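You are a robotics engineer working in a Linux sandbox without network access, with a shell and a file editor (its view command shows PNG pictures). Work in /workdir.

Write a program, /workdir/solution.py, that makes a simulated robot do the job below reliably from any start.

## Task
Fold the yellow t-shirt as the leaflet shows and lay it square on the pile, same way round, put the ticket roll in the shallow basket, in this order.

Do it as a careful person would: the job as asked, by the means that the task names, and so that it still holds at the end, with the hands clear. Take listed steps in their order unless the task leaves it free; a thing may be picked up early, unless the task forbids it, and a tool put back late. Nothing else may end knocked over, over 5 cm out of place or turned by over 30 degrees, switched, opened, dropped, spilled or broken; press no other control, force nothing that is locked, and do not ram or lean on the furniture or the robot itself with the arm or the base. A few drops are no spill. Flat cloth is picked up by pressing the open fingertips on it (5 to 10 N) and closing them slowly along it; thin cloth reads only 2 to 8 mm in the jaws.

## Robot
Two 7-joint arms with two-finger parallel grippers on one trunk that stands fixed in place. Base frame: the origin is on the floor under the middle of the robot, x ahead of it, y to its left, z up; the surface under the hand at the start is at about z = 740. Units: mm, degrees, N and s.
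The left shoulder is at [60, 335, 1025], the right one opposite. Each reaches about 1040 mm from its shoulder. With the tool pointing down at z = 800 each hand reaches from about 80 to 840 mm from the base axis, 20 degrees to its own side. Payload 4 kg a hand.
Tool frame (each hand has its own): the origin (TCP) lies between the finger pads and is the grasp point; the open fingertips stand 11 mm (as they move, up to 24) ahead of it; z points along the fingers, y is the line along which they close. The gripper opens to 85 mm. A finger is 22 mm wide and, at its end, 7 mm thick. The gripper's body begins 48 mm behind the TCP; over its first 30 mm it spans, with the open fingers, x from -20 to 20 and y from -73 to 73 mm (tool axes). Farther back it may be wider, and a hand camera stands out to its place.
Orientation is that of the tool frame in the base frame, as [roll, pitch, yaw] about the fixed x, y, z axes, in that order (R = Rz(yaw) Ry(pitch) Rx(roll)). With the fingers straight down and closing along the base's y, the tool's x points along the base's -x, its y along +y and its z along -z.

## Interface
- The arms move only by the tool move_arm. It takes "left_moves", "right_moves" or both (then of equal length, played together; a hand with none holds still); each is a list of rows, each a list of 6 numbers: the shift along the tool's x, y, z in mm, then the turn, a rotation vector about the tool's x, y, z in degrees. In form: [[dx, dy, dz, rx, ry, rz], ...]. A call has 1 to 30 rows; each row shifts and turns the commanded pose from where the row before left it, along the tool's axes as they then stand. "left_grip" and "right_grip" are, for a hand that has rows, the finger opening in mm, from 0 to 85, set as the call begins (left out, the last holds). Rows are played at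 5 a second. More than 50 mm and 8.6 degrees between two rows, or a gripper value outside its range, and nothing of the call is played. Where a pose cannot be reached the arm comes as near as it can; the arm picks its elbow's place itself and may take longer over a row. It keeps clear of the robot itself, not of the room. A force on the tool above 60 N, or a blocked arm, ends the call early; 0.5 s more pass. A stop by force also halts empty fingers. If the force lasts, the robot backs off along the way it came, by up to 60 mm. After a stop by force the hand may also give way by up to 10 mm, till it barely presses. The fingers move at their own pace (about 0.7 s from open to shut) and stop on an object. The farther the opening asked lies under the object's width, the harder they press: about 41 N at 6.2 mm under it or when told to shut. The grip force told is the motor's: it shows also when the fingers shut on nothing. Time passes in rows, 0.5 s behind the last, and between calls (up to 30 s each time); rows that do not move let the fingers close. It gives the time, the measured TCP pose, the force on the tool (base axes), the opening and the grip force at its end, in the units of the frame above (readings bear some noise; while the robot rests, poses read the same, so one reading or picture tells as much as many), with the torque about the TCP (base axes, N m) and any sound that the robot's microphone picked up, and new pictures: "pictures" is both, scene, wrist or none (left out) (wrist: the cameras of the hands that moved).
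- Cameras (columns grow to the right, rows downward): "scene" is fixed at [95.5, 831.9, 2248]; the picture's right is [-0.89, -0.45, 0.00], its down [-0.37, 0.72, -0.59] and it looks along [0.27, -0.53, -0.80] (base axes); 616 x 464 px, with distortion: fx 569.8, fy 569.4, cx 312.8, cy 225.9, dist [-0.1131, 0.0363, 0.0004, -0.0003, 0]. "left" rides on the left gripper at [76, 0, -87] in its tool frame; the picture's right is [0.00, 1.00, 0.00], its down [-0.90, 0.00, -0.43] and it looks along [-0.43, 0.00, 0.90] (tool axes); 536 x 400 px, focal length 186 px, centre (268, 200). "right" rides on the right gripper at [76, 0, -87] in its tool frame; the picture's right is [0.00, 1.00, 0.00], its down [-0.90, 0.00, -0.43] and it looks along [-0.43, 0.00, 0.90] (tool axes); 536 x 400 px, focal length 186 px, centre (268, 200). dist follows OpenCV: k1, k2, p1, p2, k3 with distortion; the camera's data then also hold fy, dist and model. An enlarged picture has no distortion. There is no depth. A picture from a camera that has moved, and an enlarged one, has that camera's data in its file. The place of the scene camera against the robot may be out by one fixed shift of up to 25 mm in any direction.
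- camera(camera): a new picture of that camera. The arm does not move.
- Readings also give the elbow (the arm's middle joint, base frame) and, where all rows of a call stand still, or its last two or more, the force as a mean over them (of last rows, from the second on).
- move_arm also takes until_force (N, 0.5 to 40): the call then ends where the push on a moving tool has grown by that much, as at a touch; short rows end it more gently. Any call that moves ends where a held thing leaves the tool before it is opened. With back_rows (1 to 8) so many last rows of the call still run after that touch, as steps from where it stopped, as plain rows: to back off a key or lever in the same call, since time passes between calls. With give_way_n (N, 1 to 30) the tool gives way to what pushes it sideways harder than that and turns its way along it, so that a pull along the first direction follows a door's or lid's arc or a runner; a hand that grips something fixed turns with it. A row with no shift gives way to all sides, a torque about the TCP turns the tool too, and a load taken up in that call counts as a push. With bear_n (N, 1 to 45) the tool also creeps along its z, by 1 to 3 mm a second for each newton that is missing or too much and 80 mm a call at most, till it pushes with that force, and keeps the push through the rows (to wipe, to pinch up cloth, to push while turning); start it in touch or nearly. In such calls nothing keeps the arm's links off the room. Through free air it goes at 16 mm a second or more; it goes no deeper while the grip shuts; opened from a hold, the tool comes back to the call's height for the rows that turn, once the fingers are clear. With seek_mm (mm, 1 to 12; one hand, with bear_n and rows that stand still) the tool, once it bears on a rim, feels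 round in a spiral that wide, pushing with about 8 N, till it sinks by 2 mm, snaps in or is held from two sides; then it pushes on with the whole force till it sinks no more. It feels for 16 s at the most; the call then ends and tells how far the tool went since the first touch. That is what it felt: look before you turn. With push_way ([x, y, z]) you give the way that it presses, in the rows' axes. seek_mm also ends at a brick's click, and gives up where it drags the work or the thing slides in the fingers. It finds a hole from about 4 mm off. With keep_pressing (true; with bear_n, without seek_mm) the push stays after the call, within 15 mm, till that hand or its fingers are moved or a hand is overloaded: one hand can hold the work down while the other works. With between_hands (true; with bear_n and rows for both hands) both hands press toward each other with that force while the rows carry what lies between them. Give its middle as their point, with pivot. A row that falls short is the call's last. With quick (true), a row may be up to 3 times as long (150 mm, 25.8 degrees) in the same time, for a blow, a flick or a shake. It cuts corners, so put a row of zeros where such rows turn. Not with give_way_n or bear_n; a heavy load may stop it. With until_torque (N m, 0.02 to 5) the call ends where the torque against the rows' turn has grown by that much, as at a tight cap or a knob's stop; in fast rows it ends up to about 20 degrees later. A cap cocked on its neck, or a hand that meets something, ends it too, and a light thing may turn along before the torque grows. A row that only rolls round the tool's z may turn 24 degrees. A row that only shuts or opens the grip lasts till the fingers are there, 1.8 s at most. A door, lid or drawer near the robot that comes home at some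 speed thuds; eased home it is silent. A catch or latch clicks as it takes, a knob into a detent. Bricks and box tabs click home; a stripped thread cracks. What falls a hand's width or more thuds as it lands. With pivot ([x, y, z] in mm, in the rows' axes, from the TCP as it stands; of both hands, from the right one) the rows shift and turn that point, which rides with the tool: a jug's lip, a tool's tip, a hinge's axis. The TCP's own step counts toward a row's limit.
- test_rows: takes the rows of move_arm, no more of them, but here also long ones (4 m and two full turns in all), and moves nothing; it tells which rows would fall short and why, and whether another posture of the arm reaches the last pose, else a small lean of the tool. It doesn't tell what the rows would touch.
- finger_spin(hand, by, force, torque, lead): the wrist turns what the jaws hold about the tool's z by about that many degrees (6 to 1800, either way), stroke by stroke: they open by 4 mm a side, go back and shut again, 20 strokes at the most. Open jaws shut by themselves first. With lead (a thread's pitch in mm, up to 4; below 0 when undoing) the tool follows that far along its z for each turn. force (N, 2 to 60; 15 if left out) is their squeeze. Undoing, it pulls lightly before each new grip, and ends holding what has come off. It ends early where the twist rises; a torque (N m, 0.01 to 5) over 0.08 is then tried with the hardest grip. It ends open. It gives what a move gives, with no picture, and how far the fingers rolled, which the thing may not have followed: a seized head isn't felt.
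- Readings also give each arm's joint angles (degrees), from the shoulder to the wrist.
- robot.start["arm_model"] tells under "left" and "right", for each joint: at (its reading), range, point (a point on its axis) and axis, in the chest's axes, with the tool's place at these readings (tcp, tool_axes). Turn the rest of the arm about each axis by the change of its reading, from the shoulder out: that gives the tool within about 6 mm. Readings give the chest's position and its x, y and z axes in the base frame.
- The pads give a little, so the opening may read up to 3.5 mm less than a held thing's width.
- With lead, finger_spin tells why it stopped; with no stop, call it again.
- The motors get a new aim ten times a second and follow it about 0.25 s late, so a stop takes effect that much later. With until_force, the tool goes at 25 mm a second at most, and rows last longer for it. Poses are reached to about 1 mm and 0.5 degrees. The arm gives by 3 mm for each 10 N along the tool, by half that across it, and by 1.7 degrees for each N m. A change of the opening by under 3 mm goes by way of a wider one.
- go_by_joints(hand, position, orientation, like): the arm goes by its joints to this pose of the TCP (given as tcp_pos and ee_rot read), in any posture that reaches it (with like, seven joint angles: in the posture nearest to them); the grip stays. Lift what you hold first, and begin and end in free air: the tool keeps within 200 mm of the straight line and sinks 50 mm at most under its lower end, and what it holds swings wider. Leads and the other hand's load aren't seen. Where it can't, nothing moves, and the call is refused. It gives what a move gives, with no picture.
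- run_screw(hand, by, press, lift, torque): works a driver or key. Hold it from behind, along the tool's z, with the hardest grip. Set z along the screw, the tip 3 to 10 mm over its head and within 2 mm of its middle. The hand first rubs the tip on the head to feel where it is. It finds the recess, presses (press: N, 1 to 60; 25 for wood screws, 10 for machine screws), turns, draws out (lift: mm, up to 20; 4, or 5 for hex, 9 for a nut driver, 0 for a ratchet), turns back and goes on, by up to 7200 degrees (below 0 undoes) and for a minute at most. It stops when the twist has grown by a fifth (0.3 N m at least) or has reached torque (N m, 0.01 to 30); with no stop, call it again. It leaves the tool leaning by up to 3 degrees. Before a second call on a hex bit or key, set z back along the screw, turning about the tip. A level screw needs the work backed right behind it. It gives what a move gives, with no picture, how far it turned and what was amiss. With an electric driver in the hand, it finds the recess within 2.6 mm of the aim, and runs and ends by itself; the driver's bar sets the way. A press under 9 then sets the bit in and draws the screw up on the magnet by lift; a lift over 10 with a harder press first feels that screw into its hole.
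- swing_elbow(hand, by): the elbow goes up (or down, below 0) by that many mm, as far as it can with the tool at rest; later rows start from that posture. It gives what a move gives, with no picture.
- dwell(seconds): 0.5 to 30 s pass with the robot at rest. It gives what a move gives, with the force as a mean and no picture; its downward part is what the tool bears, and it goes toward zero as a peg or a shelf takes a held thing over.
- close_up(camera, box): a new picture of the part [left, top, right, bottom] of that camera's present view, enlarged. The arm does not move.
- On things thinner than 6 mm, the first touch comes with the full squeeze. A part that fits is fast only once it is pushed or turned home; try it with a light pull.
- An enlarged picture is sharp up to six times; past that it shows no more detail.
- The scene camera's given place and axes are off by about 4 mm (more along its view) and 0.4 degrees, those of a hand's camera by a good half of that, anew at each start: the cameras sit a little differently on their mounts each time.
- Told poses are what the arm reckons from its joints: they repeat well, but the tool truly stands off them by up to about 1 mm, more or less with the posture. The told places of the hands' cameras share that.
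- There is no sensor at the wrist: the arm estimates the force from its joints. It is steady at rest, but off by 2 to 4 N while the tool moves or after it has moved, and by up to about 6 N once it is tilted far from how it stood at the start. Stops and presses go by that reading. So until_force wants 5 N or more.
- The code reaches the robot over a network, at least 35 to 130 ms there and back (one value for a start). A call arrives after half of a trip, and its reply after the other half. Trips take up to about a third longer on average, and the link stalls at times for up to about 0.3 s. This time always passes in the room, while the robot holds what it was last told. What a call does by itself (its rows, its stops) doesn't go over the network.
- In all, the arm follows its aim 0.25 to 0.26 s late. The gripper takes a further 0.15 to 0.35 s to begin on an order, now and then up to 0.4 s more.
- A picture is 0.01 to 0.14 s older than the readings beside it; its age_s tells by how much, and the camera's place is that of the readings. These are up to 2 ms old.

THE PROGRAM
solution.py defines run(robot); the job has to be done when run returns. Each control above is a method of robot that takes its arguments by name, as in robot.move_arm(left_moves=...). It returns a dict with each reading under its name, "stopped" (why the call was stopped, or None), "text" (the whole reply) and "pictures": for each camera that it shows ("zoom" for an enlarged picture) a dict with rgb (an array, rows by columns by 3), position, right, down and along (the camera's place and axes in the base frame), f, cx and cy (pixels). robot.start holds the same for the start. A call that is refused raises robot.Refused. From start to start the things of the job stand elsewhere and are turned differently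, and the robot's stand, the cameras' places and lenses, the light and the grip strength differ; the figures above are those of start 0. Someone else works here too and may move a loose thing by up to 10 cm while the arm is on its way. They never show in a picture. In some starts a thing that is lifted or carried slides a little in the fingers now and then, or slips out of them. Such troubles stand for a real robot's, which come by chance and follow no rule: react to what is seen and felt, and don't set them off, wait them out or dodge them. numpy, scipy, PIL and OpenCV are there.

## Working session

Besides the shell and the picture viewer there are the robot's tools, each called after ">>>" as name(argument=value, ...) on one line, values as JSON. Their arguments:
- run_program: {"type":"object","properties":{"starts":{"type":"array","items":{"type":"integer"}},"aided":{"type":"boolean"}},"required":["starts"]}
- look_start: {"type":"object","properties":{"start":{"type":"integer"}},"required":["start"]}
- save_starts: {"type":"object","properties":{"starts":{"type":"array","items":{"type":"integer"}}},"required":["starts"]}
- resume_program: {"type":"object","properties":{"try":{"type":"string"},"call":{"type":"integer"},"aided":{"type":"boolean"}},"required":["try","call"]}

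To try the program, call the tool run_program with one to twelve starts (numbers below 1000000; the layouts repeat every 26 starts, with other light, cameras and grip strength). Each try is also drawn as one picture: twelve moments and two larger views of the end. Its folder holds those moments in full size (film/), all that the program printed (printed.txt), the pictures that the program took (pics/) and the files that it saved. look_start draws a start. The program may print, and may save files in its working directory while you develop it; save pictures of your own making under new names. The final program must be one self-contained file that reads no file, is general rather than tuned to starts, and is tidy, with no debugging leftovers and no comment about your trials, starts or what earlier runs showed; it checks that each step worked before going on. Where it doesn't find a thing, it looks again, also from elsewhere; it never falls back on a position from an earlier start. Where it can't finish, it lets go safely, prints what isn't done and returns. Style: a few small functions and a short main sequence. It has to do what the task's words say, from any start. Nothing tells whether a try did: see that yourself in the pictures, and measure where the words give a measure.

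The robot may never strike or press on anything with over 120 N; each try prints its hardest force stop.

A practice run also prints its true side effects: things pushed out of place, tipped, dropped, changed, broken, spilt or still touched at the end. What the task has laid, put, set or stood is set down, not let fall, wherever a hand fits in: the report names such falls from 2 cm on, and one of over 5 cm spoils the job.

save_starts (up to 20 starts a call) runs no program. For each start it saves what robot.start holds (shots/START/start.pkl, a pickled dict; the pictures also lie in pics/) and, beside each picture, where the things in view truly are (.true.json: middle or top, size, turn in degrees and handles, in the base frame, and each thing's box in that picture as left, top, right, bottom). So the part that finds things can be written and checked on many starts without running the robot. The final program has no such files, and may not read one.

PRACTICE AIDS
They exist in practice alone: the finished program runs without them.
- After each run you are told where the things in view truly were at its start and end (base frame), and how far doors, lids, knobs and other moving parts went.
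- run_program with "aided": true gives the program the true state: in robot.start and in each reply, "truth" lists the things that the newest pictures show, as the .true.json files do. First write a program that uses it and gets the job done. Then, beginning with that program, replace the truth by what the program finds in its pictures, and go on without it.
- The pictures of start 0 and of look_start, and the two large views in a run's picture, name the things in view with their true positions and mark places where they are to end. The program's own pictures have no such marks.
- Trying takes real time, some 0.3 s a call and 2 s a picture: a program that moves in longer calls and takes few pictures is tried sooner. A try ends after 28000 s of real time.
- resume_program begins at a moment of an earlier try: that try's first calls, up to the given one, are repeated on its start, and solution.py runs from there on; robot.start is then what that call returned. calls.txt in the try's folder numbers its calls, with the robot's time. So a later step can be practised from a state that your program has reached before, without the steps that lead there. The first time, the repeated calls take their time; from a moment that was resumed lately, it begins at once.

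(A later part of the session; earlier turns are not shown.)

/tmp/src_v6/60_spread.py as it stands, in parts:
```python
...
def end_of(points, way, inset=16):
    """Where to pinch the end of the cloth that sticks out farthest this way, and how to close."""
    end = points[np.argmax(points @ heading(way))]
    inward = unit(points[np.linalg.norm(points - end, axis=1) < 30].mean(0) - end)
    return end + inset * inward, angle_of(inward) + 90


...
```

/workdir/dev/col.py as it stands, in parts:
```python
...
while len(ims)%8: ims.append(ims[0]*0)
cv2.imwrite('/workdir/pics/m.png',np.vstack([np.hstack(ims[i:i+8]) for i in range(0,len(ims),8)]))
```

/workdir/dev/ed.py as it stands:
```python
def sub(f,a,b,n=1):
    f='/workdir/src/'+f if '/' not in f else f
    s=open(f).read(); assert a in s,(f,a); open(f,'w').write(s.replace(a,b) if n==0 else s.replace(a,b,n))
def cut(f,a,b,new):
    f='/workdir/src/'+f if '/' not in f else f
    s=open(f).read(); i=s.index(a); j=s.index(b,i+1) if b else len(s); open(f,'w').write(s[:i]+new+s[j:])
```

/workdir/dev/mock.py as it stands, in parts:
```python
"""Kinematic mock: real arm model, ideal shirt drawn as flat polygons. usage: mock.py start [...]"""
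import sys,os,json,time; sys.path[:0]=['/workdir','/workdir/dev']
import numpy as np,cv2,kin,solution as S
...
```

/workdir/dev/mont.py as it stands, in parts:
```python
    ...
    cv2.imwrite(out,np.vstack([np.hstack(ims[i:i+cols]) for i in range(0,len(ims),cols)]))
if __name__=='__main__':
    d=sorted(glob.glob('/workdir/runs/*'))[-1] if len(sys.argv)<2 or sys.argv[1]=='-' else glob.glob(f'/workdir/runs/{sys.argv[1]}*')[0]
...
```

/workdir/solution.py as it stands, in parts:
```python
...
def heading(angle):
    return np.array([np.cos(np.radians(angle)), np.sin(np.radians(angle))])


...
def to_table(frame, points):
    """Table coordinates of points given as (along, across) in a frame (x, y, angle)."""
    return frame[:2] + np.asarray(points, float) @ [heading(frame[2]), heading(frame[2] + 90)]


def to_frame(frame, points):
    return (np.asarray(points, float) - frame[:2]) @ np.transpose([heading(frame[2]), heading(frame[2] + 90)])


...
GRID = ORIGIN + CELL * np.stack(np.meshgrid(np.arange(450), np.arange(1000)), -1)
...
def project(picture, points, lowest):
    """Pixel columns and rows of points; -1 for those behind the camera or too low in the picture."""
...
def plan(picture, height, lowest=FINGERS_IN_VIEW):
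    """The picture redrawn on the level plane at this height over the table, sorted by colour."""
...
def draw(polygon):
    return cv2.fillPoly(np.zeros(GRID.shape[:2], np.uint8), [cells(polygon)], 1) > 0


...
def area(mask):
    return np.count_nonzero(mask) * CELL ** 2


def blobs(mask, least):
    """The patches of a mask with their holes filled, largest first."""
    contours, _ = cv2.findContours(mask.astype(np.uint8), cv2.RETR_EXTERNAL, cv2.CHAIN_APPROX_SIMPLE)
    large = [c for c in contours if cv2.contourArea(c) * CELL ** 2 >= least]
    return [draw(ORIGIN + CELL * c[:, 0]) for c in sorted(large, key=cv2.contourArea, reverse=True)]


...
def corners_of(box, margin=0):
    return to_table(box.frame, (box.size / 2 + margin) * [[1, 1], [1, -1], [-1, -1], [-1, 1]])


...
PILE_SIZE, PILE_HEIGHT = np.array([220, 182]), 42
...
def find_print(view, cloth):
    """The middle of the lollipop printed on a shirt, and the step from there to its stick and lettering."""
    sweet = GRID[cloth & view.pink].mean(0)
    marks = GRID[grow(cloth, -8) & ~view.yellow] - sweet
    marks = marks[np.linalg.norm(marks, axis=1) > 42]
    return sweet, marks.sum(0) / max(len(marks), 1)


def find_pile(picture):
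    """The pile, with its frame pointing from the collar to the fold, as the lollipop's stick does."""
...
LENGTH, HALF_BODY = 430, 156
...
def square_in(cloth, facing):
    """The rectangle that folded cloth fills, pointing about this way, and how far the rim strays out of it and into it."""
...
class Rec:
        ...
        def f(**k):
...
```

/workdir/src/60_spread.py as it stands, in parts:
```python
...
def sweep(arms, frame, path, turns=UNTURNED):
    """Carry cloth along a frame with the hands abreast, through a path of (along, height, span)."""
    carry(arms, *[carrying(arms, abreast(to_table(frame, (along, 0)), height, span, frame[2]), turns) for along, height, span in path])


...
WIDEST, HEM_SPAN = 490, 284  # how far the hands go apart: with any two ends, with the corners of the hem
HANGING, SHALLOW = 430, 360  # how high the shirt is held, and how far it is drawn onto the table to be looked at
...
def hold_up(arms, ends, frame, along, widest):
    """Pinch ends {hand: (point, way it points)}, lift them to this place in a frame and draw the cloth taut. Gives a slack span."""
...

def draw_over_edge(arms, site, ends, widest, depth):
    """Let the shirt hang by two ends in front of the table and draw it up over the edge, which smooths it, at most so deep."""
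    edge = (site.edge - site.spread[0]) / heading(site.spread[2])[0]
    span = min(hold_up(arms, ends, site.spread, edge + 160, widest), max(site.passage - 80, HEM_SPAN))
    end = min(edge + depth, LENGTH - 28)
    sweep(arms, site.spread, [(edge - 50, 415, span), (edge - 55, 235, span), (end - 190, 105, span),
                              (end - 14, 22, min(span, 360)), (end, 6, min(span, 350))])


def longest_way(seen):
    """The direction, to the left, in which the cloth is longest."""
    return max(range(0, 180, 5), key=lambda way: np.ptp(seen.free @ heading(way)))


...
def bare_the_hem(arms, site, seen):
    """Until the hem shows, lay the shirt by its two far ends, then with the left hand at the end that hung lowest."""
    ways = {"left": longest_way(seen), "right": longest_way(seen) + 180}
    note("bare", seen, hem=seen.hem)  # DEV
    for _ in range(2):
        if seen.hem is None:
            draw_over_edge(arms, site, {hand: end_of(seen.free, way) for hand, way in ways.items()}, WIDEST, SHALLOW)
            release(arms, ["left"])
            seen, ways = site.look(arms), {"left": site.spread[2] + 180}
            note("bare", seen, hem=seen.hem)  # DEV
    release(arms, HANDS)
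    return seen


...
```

```bash
cd /workdir && grep -E "^(3[0-9]|4[0-9]) " /tmp/mocklog5.txt | cut -c1-200; grep -E "^(7[6-9]) " /tmp/mocklog4.txt | cut -c1-200; grep -E "^(9[0-3]) " /tmp/mocklog1.txt | cut -c1-200; grep -E "fold_hem|draw_onto|aside" /tmp/mocklog18.txt | cut -c1-200; cp solution.py /tmp/sol_new.py; cat /tmp/src_v12/*.py > solution.py; export OMP_NUM_THREADS=1 OPENBLAS_NUM_THREADS=1; (M=b python3 dev/mock.py 5 & python3 dev/mock.py 4; wait) 2>&1 | cut -c1-200; cp /tmp/sol_new.py solution.py
```

```text
30 [86|49.4] hold_up>pinch>press l[594 -70 785][108  -2   6] F[0 0 0] w32.0 r[ 527 -368  784][78  0  0] F[0 0 0] w32.0  
31 [86|50.5] hold_up>pinch>press l[594 -70 763][108  -2   6] F[0 0 0] w32.0 r[ 527 -368  762][78  0  0] F[0 0 0] w32.0  
32 [86|51.4] hold_up>pinch>press l[594 -70 760][108  -2   6] F[0 0 0] w32.0 r[ 527 -368  760][78  0  0] F[0 0 0] w32.0  
33 [86|52.5] hold_up>pinch>grip l[594 -70 760][108  -2   6] F[0 0 0] w4 r[ 527 -368  760][78  0  0] F[0 0 0] w4  
34 [86|53.8] draw_over_edge>hold_up>carry l[581 -73 894][108   0  -9] F[0 0 0] w4 r[ 517 -373  894][78  0  9] F[0 0 0] w4  
35 [87|55.9] hold_up>sweep>carry l[ 500  -87 1193][105   9 -15] F[0 0 0] w4 r[ 503 -397 1194][90  3  9] F[0 0 0] w4  
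36 [87|62.6] draw_over_edge>hold_up>draw_taut l[ 502  -16 1194][105   4 -10] F[0 0 0] w4 r[ 503 -469 1194][90  3  7] F[0 0 0] w4  
37 [87|64.9] hold_up>draw_taut l[ 503    3 1194][105   3  -9] F[0 0 0] w4 r[ 503 -488 1194][90  3  6] F[0 0 0] w4 force 
38 [87|65.8] draw_over_edge>hold_up>draw_taut l[ 503    6 1194][105   3  -9] F[0 0 0] w4 r[ 503 -491 1194][90  3  6] F[0 0 0] w4 force 
39 [88|66.7] draw_over_edge>hold_up>draw_taut l[ 503    6 1194][105   3  -9] F[0 0 0] w4 r[ 503 -491 1194][90  3  6] F[0 0 0] w4 force 
40 [88|67.6] draw_over_edge>hold_up>draw_taut l[ 503    6 1194][105   3  -9] F[0 0 0] w4 r[ 503 -491 1194][90  3  6] F[0 0 0] w4 force 
41 [89|72.9] draw_over_edge>sweep>carry l[702 -95 769][105   6 -15] F[0 0 0] w4 r[ 704 -389  770][90  0  9] F[0 0 0] w4  
42 [89|74.0] bare_the_hem>release>grip l[702 -95 770][105   6 -15] F[0 0 0] w36.0  
43 [89|75.5] spread_out>bare_the_hem>release l[685 -88 870][105   6 -15] F[0 0 0] w36.0  
44 [89|79.2] bare_the_hem>look>stand l[ 460  -73 1148][ 0 12  0] F[0 0 0] w85.0  
47 [89|82.1] hold_up>pinch>press l[ 444 -307  786][-5 15 -1] F[0 0 0] w32.0  
48 [89|83.2] hold_up>pinch>press l[ 444 -307  764][-5 15 -1] F[0 0 0] w32.0  
49 [89|84.1] hold_up>pinch>press l[ 444 -307  761][-5 15 -1] F[0 0 0] w32.0  
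78 [73|132.3] fold_side>pinch>press l[781 137 786][ 1 18  0] F[0 0 0] w32.0 r[450 163 785][-17   9  -3] F[0 0 0] w32.0  
79 [73|133.4] fold_side>pinch>press l[781 137 764][ 1 18  0] F[0 0 0] w32.0 r[450 163 763][-17   9  -3] F[0 0 0] w32.0  
92 [34|147.1] fold_side>pinch>press l[ 385 -166  784][24 -3 -1] F[0 0 0] w32.0 r[ 711 -107  785][6 6 1] F[0 0 0] w32.0  
93 [34|148.2] fold_side>pinch>press l[ 385 -166  762][24 -3 -1] F[0 0 0] w32.0 r[ 711 -107  763][6 6 1] F[0 0 0] w32.0  
13 [90|16.3] take_from_basket>stand_aside>stand r[ 435 -660 1114][0 0 0] F[0 0 0] w85.0  
105 [108|169.5] fold_hem>pinch>press l[ 680 -100  788][ 91   0 -18] F[0 0 0] w40.0 r[ 684 -235  787][-89   0   9] F[0 0 0] w40.0  
106 [108|170.6] fold_hem>pinch>press l[ 680 -100  766][ 91   0 -18] F[0 0 0] w40.0 r[ 684 -235  765][-89   0   9] F[0 0 0] w40.0  
107 [108|171.5] fold_hem>pinch>press l[ 680 -100  763][ 91   0 -18] F[0 0 0] w40.0 r[ 684 -235  762][-89   0   9] F[0 0 0] w40.0  
108 [108|172.4] fold_hem>pinch>press l[ 680 -100  760][ 91   0 -18] F[0 0 0] w40.0 r[ 684 -235  760][-89   0   9] F[0 0 0] w40.0  
109 [108|173.3] fold_hem>pinch>press l[ 680 -100  759][ 91   0 -18] F[0 0 0] w40.0 r[ 684 -235  760][-89   0   9] F[0 0 0] w40.0  
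110 [108|174.4] fold_hem>pinch>grip l[ 680 -100  759][ 91   0 -18] F[0 0 0] w4 r[ 684 -235  760][-89   0   9] F[0 0 0] w4  
111 [109|175.5] fold_and_stack>fold_hem>carry l[ 703 -101  827][ 91   9 -15] F[0 0 0] w4 r[ 711 -235  828][-89   0   9] F[0 0 0] w4  
112 [109|178.2] fold_hem>g>swing l[ 454 -105  874][ 91  33 -18] F[0 0 0] w4 r[ 459 -240  877][-89  24   9] F[0 0 0] w4  
113 [110|180.1] fold_hem>g>swing l[ 357 -108  793][ 91  21 -15] F[0 0 0] w4 r[ 365 -241  795][-89   3   6] F[0 0 0] w4  
114 [110|181.2] fold_hem>release>grip l[ 357 -108  798][ 91  21 -15] F[0 0 0] w36.0 r[ 365 -241  796][-89   3   6] F[0 0 0] w36.0  
115 [110|182.7] fold_and_stack>fold_hem>release l[ 333 -102  897][ 91  21 -15] F[0 0 0] w36.0 r[ 349 -244  897][-89   3   6] F[0 0 0] w36.0  
130 [112|204.4] lay_on_pile>draw_onto_pile>carry l[ 535 -510 1022][-86  30 -57] F[0 0 0] w4 r[ 547 -653 1035][-86  15   0] F[0 0 0] w4  
132 [112|207.5] lay_on_pile>draw_onto_pile>carry l[ 343 -520  820][-86  15 -36] F[0 0 0] w4 r[ 351 -658  820][-86  15   0] F[0 0 0] w4  GUARD 6
## aside 1428.0 [ 43.5 -19. ]
134 [113|210.4] lay_on_pile>draw_onto_pile>carry l[ 541 -534 1020][-92  33 -63] F[0 0 0] w4 r[ 541 -679 1035][-92  15   0] F[0 0 0] w4  
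136 [113|213.5] lay_on_pile>draw_onto_pile>carry l[ 350 -523  821][-92  15 -39] F[0 0 0] w4 r[ 345 -663  820][-92  15   0] F[0 0 0] w4  GUARD 7
## aside 1408.0 [ 43.6 -19.4]
5 calls 155 time 251 gap 2 @ 47 [] spread [ 338.  -243.1    0. ] cpu 21
4 calls 155 time 247 gap -6 @ 78 [] spread [382.  -22.7   0. ] cpu 21
```

```bash
cd /workdir && python3 - <<'EOF'
import sys; sys.path.insert(0,'/workdir/dev')
from ed import *
cut('60_spread.py','def draw_over_edge','def longest_way','''def draw_over_edge(arms, site, ends, widest, depth, aside=0):
    """Let the shirt hang by two ends in front of the table and draw it up over the edge, which smooths it, at most so deep."""
    frame = site.spread + [0, aside, 0]
    edge = (site.edge - frame[0]) / heading(frame[2])[0]
    span, end = hold_up(arms, ends, frame, edge + 160, widest), min(edge + depth, LENGTH - 28)
    sweep(arms, frame, [(edge - 50, 415, span), (edge - 55, 235, span), (end - 190, 105, span),
                        (end - 14, 22, min(span, 360)), (end, 6, min(span, 350))])


''')
sub('60_spread.py','''    """Until the hem shows, lay the shirt by its two far ends, then with the left hand at the end that hung lowest."""
''','''    """Until the hem shows, lay the shirt by its two far ends, then with the left hand at the end that hung lowest.

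    The second time its bulk hangs under the right hand, and is kept off the pile.
    """
''')
sub('60_spread.py','''    for _ in range(2):
        if seen.hem is None:
            draw_over_edge(arms, site, {hand: end_of(seen.free, way) for hand, way in ways.items()}, WIDEST, SHALLOW)''','''    for widest, aside in (WIDEST, 0), (np.clip(site.passage - 75, HEM_SPAN, WIDEST), 20):
        if seen.hem is None:
            draw_over_edge(arms, site, {hand: end_of(seen.free, way) for hand, way in ways.items()}, widest, SHALLOW, aside)''')
EOF
./build.sh; export OMP_NUM_THREADS=1 OPENBLAS_NUM_THREADS=1; (M=b python3 dev/mock.py 5 0 & python3 dev/mock.py 9 15; wait) 2>&1 | cut -c1-200; cp -r src /tmp/src_v13; ./build.sh final; wc -l solution.py; grep -n "DEV\|log(\|note(" solution.py; python3 -m pyflakes solution.py 2>&1 | head; awk 'length>140' solution.py | wc -l
```

```text
5 calls 157 time 252 gap 2 @ 47 [] spread [ 338.  -243.1    0. ] cpu 22
0 calls 156 time 245 gap 11 @ 85 [] spread [ 210.  -144.9   -4. ] cpu 22
9 calls 162 time 256 gap 35 @ 79 [] spread [ 282.  -191.8  -12. ] cpu 21
15 calls 161 time 248 gap 37 @ 139 [] spread [190.  249.7  -4. ] cpu 25
1203 solution.py
417:    light = np.log(np.median(view.rgb[rows, :, 0], axis=0) + 1.0)
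480:    light = uniform_filter1d(np.log(light + 1), 11, mode="wrap")
python3.13: No module named pyflakes
0
```

>>> run_program(starts=[132,135,139,140,144,145,146,148,152,155])

```text
start 132: the program ran to its end; ended at 350 s after 166 calls; force stops 0; side effects: none; picture: runs/042_start132/film.png
truly, at the start (base frame, mm): yellow t-shirt middle [461.0, 231.0, 782.0], its own corners (two of the hem, then the upper outer ends) [[459.0, 192.0, 746.0], [443.0, 249.0, 745.0], [402.0, 297.0, 745.0], [526.0, 206.0, 745.0]], the middle of its top edge [433.0, 267.0, 796.0], 18% lying open; ticket roll middle [636.0, -509.0, 755.0], turned -88.0 degrees; shallow basket middle [452.0, 228.0, 770.0], turned -64.0 degrees; raffle lollipop carton middle [780.0, 275.0, 890.0], turned -92.0 degrees; leaflet middle [824.0, -129.0, 873.0], turned -86.0 degrees
truly, at the end (base frame, mm): yellow t-shirt middle [442.0, -547.0, 798.0], its own corners (two of the hem, then the upper outer ends) [[487.0, -482.0, 787.0], [506.0, -571.0, 783.0], [503.0, -570.0, 804.0], [493.0, -457.0, 792.0]], the middle of its top edge [562.0, -543.0, 769.0], 27% lying open; ticket roll middle [457.0, 227.0, 759.0], turned -18.0 degrees; shirt basket top [452.0, 231.0, 744.0], turned -64.0 degrees; shallow basket middle [452.0, 231.0, 770.0], turned -64.0 degrees; raffle lollipop carton middle [780.0, 275.0, 890.0], turned -92.0 degrees

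start 135: the program ran to its end; ended at 301 s after 145 calls; force stops 0; side effects: none; picture: runs/042_start135/film.png
truly, at the start (base frame, mm): yellow t-shirt middle [531.0, 88.0, 782.0], its own corners (two of the hem, then the upper outer ends) [[498.0, 68.0, 746.0], [537.0, 112.0, 745.0], [554.0, 172.0, 745.0], [545.0, 19.0, 745.0]], the middle of its top edge [546.0, 131.0, 796.0], 18% lying open; ticket roll middle [743.0, -547.0, 755.0], turned 85.0 degrees; shallow basket middle [523.0, 93.0, 770.0], turned -121.0 degrees
truly, at the end (base frame, mm): yellow t-shirt middle [529.0, -553.0, 797.0], its own corners (two of the hem, then the upper outer ends) [[542.0, -461.0, 789.0], [570.0, -541.0, 796.0], [614.0, -534.0, 791.0], [541.0, -463.0, 791.0]], the middle of its top edge [640.0, -489.0, 776.0], 30% lying open; ticket roll middle [526.0, 88.0, 759.0], turned 149.0 degrees; shirt basket top [523.0, 93.0, 744.0], turned -121.0 degrees; shallow basket middle [523.0, 93.0, 770.0], turned -121.0 degrees; raffle lollipop carton middle [830.0, 175.0, 890.0], turned -92.0 degrees

start 139: the program ran to its end; ended at 914 s after 436 calls; force stops 0; side effects: none; picture: runs/042_start139/film.png
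truly, at the start (base frame, mm): yellow t-shirt middle [469.0, 105.0, 782.0], its own corners (two of the hem, then the upper outer ends) [[446.0, 74.0, 746.0], [464.0, 130.0, 745.0], [454.0, 192.0, 745.0], [510.0, 49.0, 745.0]], the middle of its top edge [464.0, 151.0, 796.0], 17% lying open; ticket roll middle [563.0, -680.0, 755.0], turned -155.0 degrees; shallow basket middle [459.0, 107.0, 770.0], turned -97.0 degrees; folded yellow t-shirt middle [458.0, -502.0, 771.0], turned -102.0 degrees; folded yellow t-shirt middle [468.0, -504.0, 750.0], turned -104.0 degrees; raffle lollipop carton middle [780.0, 225.0, 890.0], turned -92.0 degrees
truly, at the end (base frame, mm): yellow t-shirt middle [441.0, -498.0, 799.0], its own corners (two of the hem, then the upper outer ends) [[499.0, -478.0, 783.0], [474.0, -544.0, 791.0], [492.0, -549.0, 782.0], [517.0, -432.0, 792.0]], the middle of its top edge [567.0, -527.0, 782.0], 27% lying open; ticket roll middle [457.0, 105.0, 759.0], turned -72.0 degrees; shirt basket top [459.0, 108.0, 744.0], turned -96.0 degrees; shallow basket middle [459.0, 108.0, 770.0], turned -96.0 degrees

start 140: the program ran to its end; ended at 259 s after 123 calls; force stops 0; side effects: none; picture: runs/042_start140/film.png
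truly, at the start (base frame, mm): yellow t-shirt middle [475.0, 333.0, 782.0], its own corners (two of the hem, then the upper outer ends) [[467.0, 295.0, 746.0], [461.0, 354.0, 745.0], [428.0, 408.0, 745.0], [535.0, 297.0, 745.0]], the middle of its top edge [454.0, 373.0, 796.0], 18% lying open; ticket roll middle [761.0, -383.0, 755.0], turned -14.0 degrees; shallow basket middle [466.0, 331.0, 770.0], turned -74.0 degrees
truly, at the end (base frame, mm): yellow t-shirt middle [506.0, -451.0, 796.0], its own corners (two of the hem, then the upper outer ends) [[568.0, -390.0, 787.0], [587.0, -455.0, 787.0], [560.0, -468.0, 801.0], [540.0, -376.0, 799.0]], the middle of its top edge [616.0, -420.0, 783.0], 27% lying open; ticket roll middle [465.0, 331.0, 759.0], turned 49.0 degrees; shirt basket top [466.0, 331.0, 744.0], turned -74.0 degrees; shallow basket middle [466.0, 331.0, 770.0], turned -74.0 degrees; raffle lollipop carton middle [780.0, 375.0, 890.0], turned -92.0 degrees

start 144: the program ran to its end; ended at 309 s after 144 calls; force stops 0; side effects: none; picture: runs/042_start144/film.png
truly, at the start (base frame, mm): yellow t-shirt middle [538.0, 262.0, 782.0], its own corners (two of the hem, then the upper outer ends) [[507.0, 239.0, 746.0], [541.0, 287.0, 745.0], [552.0, 349.0, 745.0], [559.0, 196.0, 745.0]], the middle of its top edge [548.0, 307.0, 796.0], 18% lying open; ticket roll middle [677.0, -499.0, 755.0], turned 151.0 degrees; shallow basket middle [530.0, 267.0, 770.0], turned -115.0 degrees; raffle lollipop carton middle [780.0, 375.0, 890.0], turned -92.0 degrees; folded yellow t-shirt middle [434.0, -421.0, 771.0], turned -90.0 degrees; folded yellow t-shirt middle [444.0, -418.0, 750.0], turned -92.0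 degrees; raffle lollipop carton middle [780.0, 375.0, 790.0], turned -88.0 degrees
truly, at the end (base frame, mm): yellow t-shirt middle [428.0, -415.0, 798.0], its own corners (two of the hem, then the upper outer ends) [[475.0, -364.0, 783.0], [458.0, -443.0, 792.0], [496.0, -453.0, 792.0], [490.0, -341.0, 789.0]], the middle of its top edge [566.0, -394.0, 763.0], 30% lying open; ticket roll middle [528.0, 269.0, 759.0], turned -142.0 degrees; shirt basket top [530.0, 267.0, 744.0], turned -115.0 degrees; shallow basket middle [530.0, 267.0, 770.0], turned -115.0 degrees; raffle lollipop carton middle [780.0, 375.0, 890.0], turned -92.0 degrees; raffle lollipop carton middle [780.0, 375.0, 790.0], turned -88.0 degrees

start 145: the program ran to its end; ended at 1247 s after 594 calls; force stops 0; side effects: none; picture: runs/042_start145/film.png
truly, at the start (base frame, mm): yellow t-shirt middle [407.0, 732.0, 782.0], its own corners (two of the hem, then the upper outer ends) [[380.0, 704.0, 746.0], [406.0, 757.0, 745.0], [408.0, 820.0, 745.0], [438.0, 669.0, 745.0]], the middle of its top edge [410.0, 777.0, 796.0], 18% lying open; ticket roll middle [719.0, -46.0, 755.0], turned 128.0 degrees; shallow basket middle [398.0, 735.0, 770.0], turned -106.0 degrees; raffle lollipop carton middle [730.0, 775.0, 890.0], turned -92.0 degrees; mint chew carton middle [730.0, -197.0, 890.0], turned -93.0 degrees
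truly, at the end (base frame, mm): yellow t-shirt middle [381.0, -110.0, 797.0], its own corners (two of the hem, then the upper outer ends) [[443.0, -89.0, 784.0], [436.0, -160.0, 792.0], [454.0, -127.0, 787.0], [441.0, -66.0, 787.0]], the middle of its top edge [496.0, -89.0, 765.0], 27% lying open; ticket roll middle [396.0, 732.0, 759.0], turned -146.0 degrees; shirt basket top [398.0, 735.0, 744.0], turned -106.0 degrees; shallow basket middle [398.0, 735.0, 770.0], turned -106.0 degrees; folded yellow t-shirt middle [373.0, -100.0, 771.0], turned -81.0 degrees; folded yellow t-shirt middle [385.0, -89.0, 750.0], turned -84.0 degrees; mint chew carton middle [730.0, -197.0, 890.0], turned -93.0 degrees; raffle lollipop carton middle [730.0, 775.0, 890.0], turned -92.0 degrees

start 146: the program ran to its end; ended at 291 s after 142 calls; force stops 0; side effects: none; picture: runs/042_start146/film.png
truly, at the start (base frame, mm): yellow t-shirt middle [516.0, 262.0, 782.0], its own corners (two of the hem, then the upper outer ends) [[485.0, 238.0, 746.0], [519.0, 287.0, 745.0], [528.0, 349.0, 745.0], [538.0, 196.0, 745.0]], the middle of its top edge [525.0, 306.0, 796.0], 18% lying open; ticket roll middle [774.0, -386.0, 755.0], turned 98.0 degrees; folded yellow t-shirt middle [522.0, -497.0, 771.0], turned -91.0 degrees; folded yellow t-shirt middle [532.0, -494.0, 750.0], turned -93.0 degrees; mint chew carton middle [780.0, -647.0, 890.0], turned -93.0 degrees; shallow basket middle [508.0, 267.0, 770.0], turned -114.0 degrees; mint chew carton middle [780.0, -647.0, 790.0], turned -89.0 degrees
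truly, at the end (base frame, mm): yellow t-shirt middle [511.0, -494.0, 799.0], its own corners (two of the hem, then the upper outer ends) [[577.0, -474.0, 794.0], [572.0, -532.0, 786.0], [561.0, -562.0, 789.0], [562.0, -449.0, 791.0]], the middle of its top edge [634.0, -495.0, 782.0], 27% lying open; ticket roll middle [508.0, 269.0, 759.0], turned 155.0 degrees; shirt basket top [508.0, 267.0, 744.0], turned -114.0 degrees; shallow basket middle [508.0, 267.0, 770.0], turned -114.0 degrees; raffle lollipop carton middle [780.0, 325.0, 890.0], turned -92.0 degrees; raffle lollipop carton middle [780.0, 325.0, 790.0], turned -88.0 degrees

start 148: the program ran to its end; ended at 358 s after 167 calls; force stops 0; side effects: none; picture: runs/042_start148/film.png
truly, at the start (base frame, mm): yellow t-shirt middle [496.0, 190.0, 782.0], its own corners (two of the hem, then the upper outer ends) [[466.0, 165.0, 746.0], [498.0, 215.0, 745.0], [506.0, 277.0, 745.0], [521.0, 124.0, 745.0]], the middle of its top edge [504.0, 235.0, 796.0], 18% lying open; ticket roll middle [756.0, -443.0, 755.0], turned 165.0 degrees; shallow basket middle [488.0, 194.0, 770.0], turned -112.0 degrees; raffle lollipop carton middle [780.0, 275.0, 890.0], turned -92.0 degrees; folded yellow t-shirt middle [435.0, -590.0, 771.0], turned -86.0 degrees; folded yellow t-shirt middle [447.0, -584.0, 750.0], turned -89.0 degrees; raffle lollipop carton middle [780.0, 275.0, 790.0], turned -88.0 degrees; raffle lollipop carton middle [900.0, 275.0, 890.0], turned -92.0 degrees
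truly, at the end (base frame, mm): yellow t-shirt middle [434.0, -594.0, 796.0], its own corners (two of the hem, then the upper outer ends) [[468.0, -551.0, 798.0], [487.0, -621.0, 787.0], [498.0, -658.0, 784.0], [485.0, -576.0, 782.0]], the middle of its top edge [552.0, -606.0, 763.0], 27% lying open; ticket roll middle [491.0, 194.0, 759.0], turned -130.0 degrees; shirt basket top [488.0, 194.0, 744.0], turned -112.0 degrees; shallow basket middle [488.0, 194.0, 770.0], turned -112.0 degrees; raffle lollipop carton middle [780.0, 275.0, 890.0], turned -92.0 degrees

start 152: the program ran to its end; ended at 274 s after 133 calls; force stops 0; side effects: none; picture: runs/042_start152/film.png
truly, at the start (base frame, mm): yellow t-shirt middle [537.0, 328.0, 782.0], its own corners (two of the hem, then the upper outer ends) [[537.0, 289.0, 746.0], [520.0, 346.0, 745.0], [477.0, 392.0, 745.0], [603.0, 304.0, 745.0]], the middle of its top edge [508.0, 363.0, 796.0], 18% lying open; ticket roll middle [662.0, -434.0, 755.0], turned 65.0 degrees; shallow basket middle [529.0, 324.0, 770.0], turned -62.0 degrees; raffle lollipop carton middle [780.0, 425.0, 890.0], turned -92.0 degrees; raffle lollipop carton middle [780.0, 425.0, 790.0], turned -88.0 degrees
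truly, at the end (base frame, mm): yellow t-shirt middle [463.0, -406.0, 797.0], its own corners (two of the hem, then the upper outer ends) [[513.0, -346.0, 787.0], [497.0, -445.0, 791.0], [524.0, -481.0, 783.0], [520.0, -319.0, 785.0]], the middle of its top edge [583.0, -389.0, 765.0], 29% lying open; ticket roll middle [531.0, 324.0, 759.0], turned 126.0 degrees; shirt basket top [529.0, 324.0, 744.0], turned -62.0 degrees; shallow basket middle [529.0, 324.0, 770.0], turned -62.0 degrees; raffle lollipop carton middle [780.0, 425.0, 890.0], turned -92.0 degrees; raffle lollipop carton middle [780.0, 425.0, 790.0], turned -88.0 degrees

start 155: the program ran to its end; ended at 312 s after 159 calls; force stops 0; side effects: none; picture: runs/042_start155/film.png
truly, at the start (base frame, mm): yellow t-shirt middle [574.0, 305.0, 782.0], its own corners (two of the hem, then the upper outer ends) [[541.0, 284.0, 746.0], [579.0, 330.0, 745.0], [593.0, 391.0, 745.0], [591.0, 237.0, 745.0]], the middle of its top edge [587.0, 349.0, 796.0], 18% lying open; ticket roll middle [746.0, -325.0, 755.0], turned 72.0 degrees; shirt basket top [566.0, 310.0, 744.0], turned -119.0 degrees; shallow basket middle [566.0, 310.0, 770.0], turned -119.0 degrees
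truly, at the end (base frame, mm): yellow t-shirt middle [508.0, -471.0, 797.0], its own corners (two of the hem, then the upper outer ends) [[556.0, -427.0, 800.0], [557.0, -511.0, 783.0], [569.0, -493.0, 812.0], [582.0, -414.0, 783.0]], the middle of its top edge [624.0, -500.0, 761.0], 27% lying open; ticket roll middle [566.0, 315.0, 759.0], turned 123.0 degrees; shirt basket top [566.0, 310.0, 744.0], turned -119.0 degrees; shallow basket middle [566.0, 310.0, 770.0], turned -119.0 degrees; raffle lollipop carton middle [830.0, 375.0, 890.0], turned -92.0 degrees; raffle lollipop carton middle [830.0, 375.0, 790.0], turned -88.0 degrees
```

```bash
cd /workdir; cp solution.py /tmp/solution_042.py; for r in runs/042_*; do echo $r $(cat $r/printed.txt | head -3) $(ls $r/pics | wc -l) dwell $(grep -c dwell $r/calls.txt) joints $(grep -c go_by $r/calls.txt) $(stat -c %y $r/film.png | cut -c12-19); done; ls runs/042_start140/pics | tail -24; cat runs/042_start140/pics/$(ls runs/042_start140/pics | grep json | tail -1); tail -40 runs/042_start140/calls.txt | tr '\n' ';'
```

```text
runs/042_start132 84 dwell 2 joints 1 00:00:00
runs/042_start135 76 dwell 2 joints 0 00:00:00
runs/042_start139 212 dwell 1 joints 2 00:00:00
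runs/042_start140 70 dwell 1 joints 1 00:00:00
runs/042_start144 76 dwell 1 joints 1 00:00:00
runs/042_start145 284 dwell 4 joints 6 00:00:00
runs/042_start146 76 dwell 1 joints 1 00:00:00
runs/042_start148 86 dwell 1 joints 1 00:00:00
runs/042_start152 74 dwell 1 joints 0 00:00:00
runs/042_start155 88 dwell 2 joints 1 00:00:00
100_zoom.json
100_zoom.png
108_left.json
108_left.png
109_right.json
109_right.png
115_left.json
115_left.png
116_zoom.json
116_zoom.png
117_zoom.json
117_zoom.png
119_zoom.json
119_zoom.png
128_left.json
128_left.png
133_zoom.json
133_zoom.png
136_zoom.json
136_zoom.png
139_zoom.json
139_zoom.png
151_zoom.json
151_zoom.png
{"position": [449.3, 295.0, 1147.6], "right": [0.0357, -0.9519, -0.3045], "down": [-0.9714, -0.1046, 0.213], "along": [-0.2346, 0.2882, -0.9284], "f": 399.2, "cx": 128.2, "cy": 339.8, "age_s": 0.022}84 176.9 s move_arm;85 180.3 s move_arm;86 180.4 s camera;87 180.7 s camera;88 183.6 s move_arm;89 185.1 s move_arm;90 186.6 s move_arm;91 190.0 s move_arm;92 190.3 s camera;93 190.5 s close_up;94 190.6 s close_up;95 193.2 s move_arm;96 193.3 s close_up;97 197.2 s move_arm;98 198.2 s move_arm;99 199.8 s move_arm;100 206.1 s move_arm;101 208.2 s dwell;102 211.9 s move_arm;103 212.0 s camera;104 214.5 s move_arm;105 216.1 s move_arm;106 219.8 s move_arm;107 219.9 s close_up;108 223.4 s move_arm;109 227.7 s move_arm;110 227.8 s close_up;111 232.8 s move_arm;112 232.9 s close_up;113 235.8 s move_arm;114 237.8 s move_arm;115 239.9 s move_arm;116 246.5 s move_arm;117 248.3 s move_arm;118 252.7 s move_arm;119 254.3 s move_arm;120 255.5 s move_arm;121 256.3 s move_arm;122 258.7 s move_arm;123 258.8 s close_up;
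```

```bash
cd /workdir && cat > dev/fin2.py <<'EOF'
import glob,json,sys,cv2,numpy as np; sys.path.insert(0,'/workdir')
from solution import *
np.set_printoptions(precision=0,suppress=True,linewidth=200)
def load(f):
    d={k:np.array(v) for k,v in json.load(open(f)).items()}; d['rgb']=cv2.imread(f[:-4]+'png')[...,::-1]; return d
if __name__=='__main__':
  ims=[]
  for r in sorted(glob.glob(f'runs/{sys.argv[1]}_*')):
    fs=sorted(glob.glob(r+'/pics/*zoom.json')); pos=np.array([json.load(open(f))['position'] for f in fs])
    idx=[i for i,p in enumerate(pos) if np.linalg.norm(p[:2]-pos[0,:2])<60 and abs(p[2]-pos[0,2])<15]
    last=idx[-1]; j=len(idx)-1
    while idx[j-1]==idx[j]-1: j-=1
    pile=find_pile(load(fs[idx[j]])); first=find_pile(load(fs[0])); p=load(fs[last])
    view=plan(p,PILE_HEIGHT+20); cloth=max(blobs(view.yellow,500),key=lambda patch: area(patch&draw(corners_of(pile))))
    a,b=find_print(view,cloth); pts=to_frame(pile.frame,GRID[cloth])
    vs=[plan(load(fs[idx[j]-k]),4) for k in (1,2)]; pk=blobs(vs[0].yellow&vs[1].yellow&~draw(corners_of(pile,20)),8000)[0]; bx=square_in(pk,0)
    print(r[5:],'views',len(idx)-j-1,'pile moved',pile.frame-first.frame,'packet',bx.size,'bulge %.0f'%bx.bulge,'collar',to_frame(pile.frame,a-b),'ext',pts.min(0),pts.max(0),'over true %.0f'%(abs(pts)-[114.5,94.5]).max())
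    a,b=np.meshgrid(np.arange(-150,150.,.7),np.arange(-135,135.,.7),indexing='ij'); P=np.dstack([to_table(pile.frame,np.dstack([a,b])),np.full(a.shape,802)])
    im=cv2.remap(np.ascontiguousarray(p['rgb'][...,::-1]),*project(p,P,9),2); cv2.rectangle(im,(int(40.5/.7),int(35.5/.7)),(int(229.5/.7),int(264.5/.7)),(0,0,255),1); cv2.putText(im,r[5:],(2,13),0,.5,(0,0,255),1); ims.append(im)
  while len(ims)%5: ims.append(ims[0]*0)
  cv2.imwrite('/workdir/pics/m.png',np.vstack([np.hstack(ims[i:i+5]) for i in range(0,len(ims),5)]))
EOF
python3 dev/fin2.py 042
```

```text
042_start132 views 2 pile moved [-0. -0.  0.] packet [211. 174.] bulge 13 collar [-79.   8.] ext [-124. -101.] [108.  82.] over true 9
042_start135 views 1 pile moved [-1.  1. -1.] packet [207. 174.] bulge 15 collar [-71.  -3.] ext [-119. -101.] [123.  96.] over true 9
042_start139 views 1 pile moved [-0. -2.  1.] packet [204. 167.] bulge 10 collar [-58.  14.] ext [-112.  -93.] [116.  92.] over true 2
042_start140 views 1 pile moved [-0.  0.  0.] packet [206. 175.] bulge 11 collar [-60.  -3.] ext [-107.  -91.] [114.  94.] over true -1
042_start144 views 2 pile moved [0. 0. 0.] packet [220. 186.] bulge 10 collar [-76.   0.] ext [-125.  -95.] [115.  97.] over true 10
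042_start145 views 2 pile moved [-7. -2.  1.] packet [209. 170.] bulge 14 collar [-80.  -5.] ext [-112.  -88.] [113. 102.] over true 8
042_start146 views 1 pile moved [ 0. -1.  0.] packet [215. 169.] bulge 9 collar [-65. -19.] ext [-110.  -93.] [114.  83.] over true -0
042_start148 views 1 pile moved [ 0. -0.  0.] packet [217. 176.] bulge 9 collar [-81.  13.] ext [-117.  -89.] [106.  96.] over true 3
042_start152 views 1 pile moved [ 0. -0.  0.] packet [216. 181.] bulge 13 collar [-80. -16.] ext [-118. -101.] [110.  89.] over true 6
042_start155 views 1 pile moved [ 1. -0.  0.] packet [220. 171.] bulge 12 collar [-79.  -0.] ext [-120.  -96.] [114.  83.] over true 6
```

View /workdir/pics/m.png

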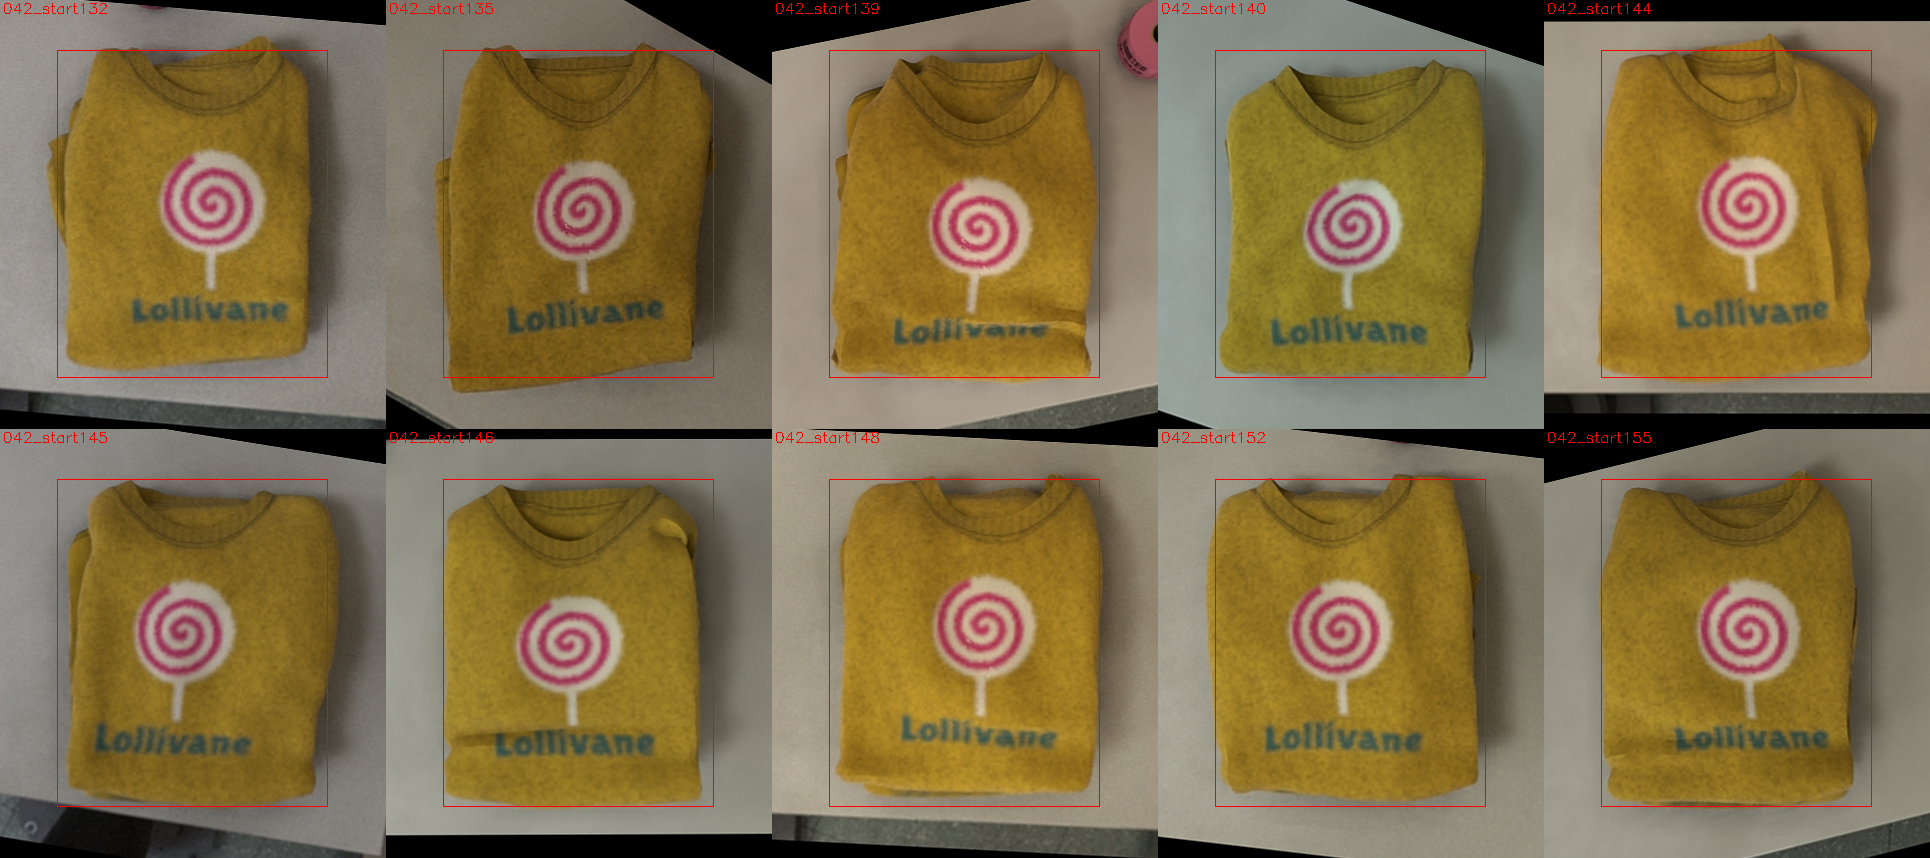

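```bash
cd /workdir && cat > dev/seq.py <<'EOF'
import sys; sys.path.insert(0,'/workdir/dev')
from fin2 import *
out=sys.argv[1]; ims=[]
for r in sys.argv[2:]:
    r='runs/042_start'+r; fs=sorted(glob.glob(r+'/pics/*zoom.json')); calls=[l.split() for l in open(r+'/calls.txt') if 'close_up' in l]
    prev=-9
    for f,c in zip(fs,calls):
        if int(c[0])==prev+1: continue
        prev=int(c[0]); im=cv2.resize(cv2.imread(f[:-4]+'png'),(200,140),interpolation=3); cv2.putText(im,f'{r[-3:]} #{c[0]} {c[1]}s',(2,12),0,.42,(0,0,255),1); ims.append(im)
    while len(ims)%10: ims.append(ims[0]*0)
cv2.imwrite(out,np.vstack([np.hstack(ims[i:i+10]) for i in range(0,len(ims),10)]))
EOF
python3 dev/seq.py pics/s139.png 139; python3 dev/seq.py pics/s145.png 145; python3 dev/seq.py pics/srest1.png 132 135 140 144;  python3 dev/seq.py pics/srest2.png 146 148 152 155
```

```text
(no output)
```

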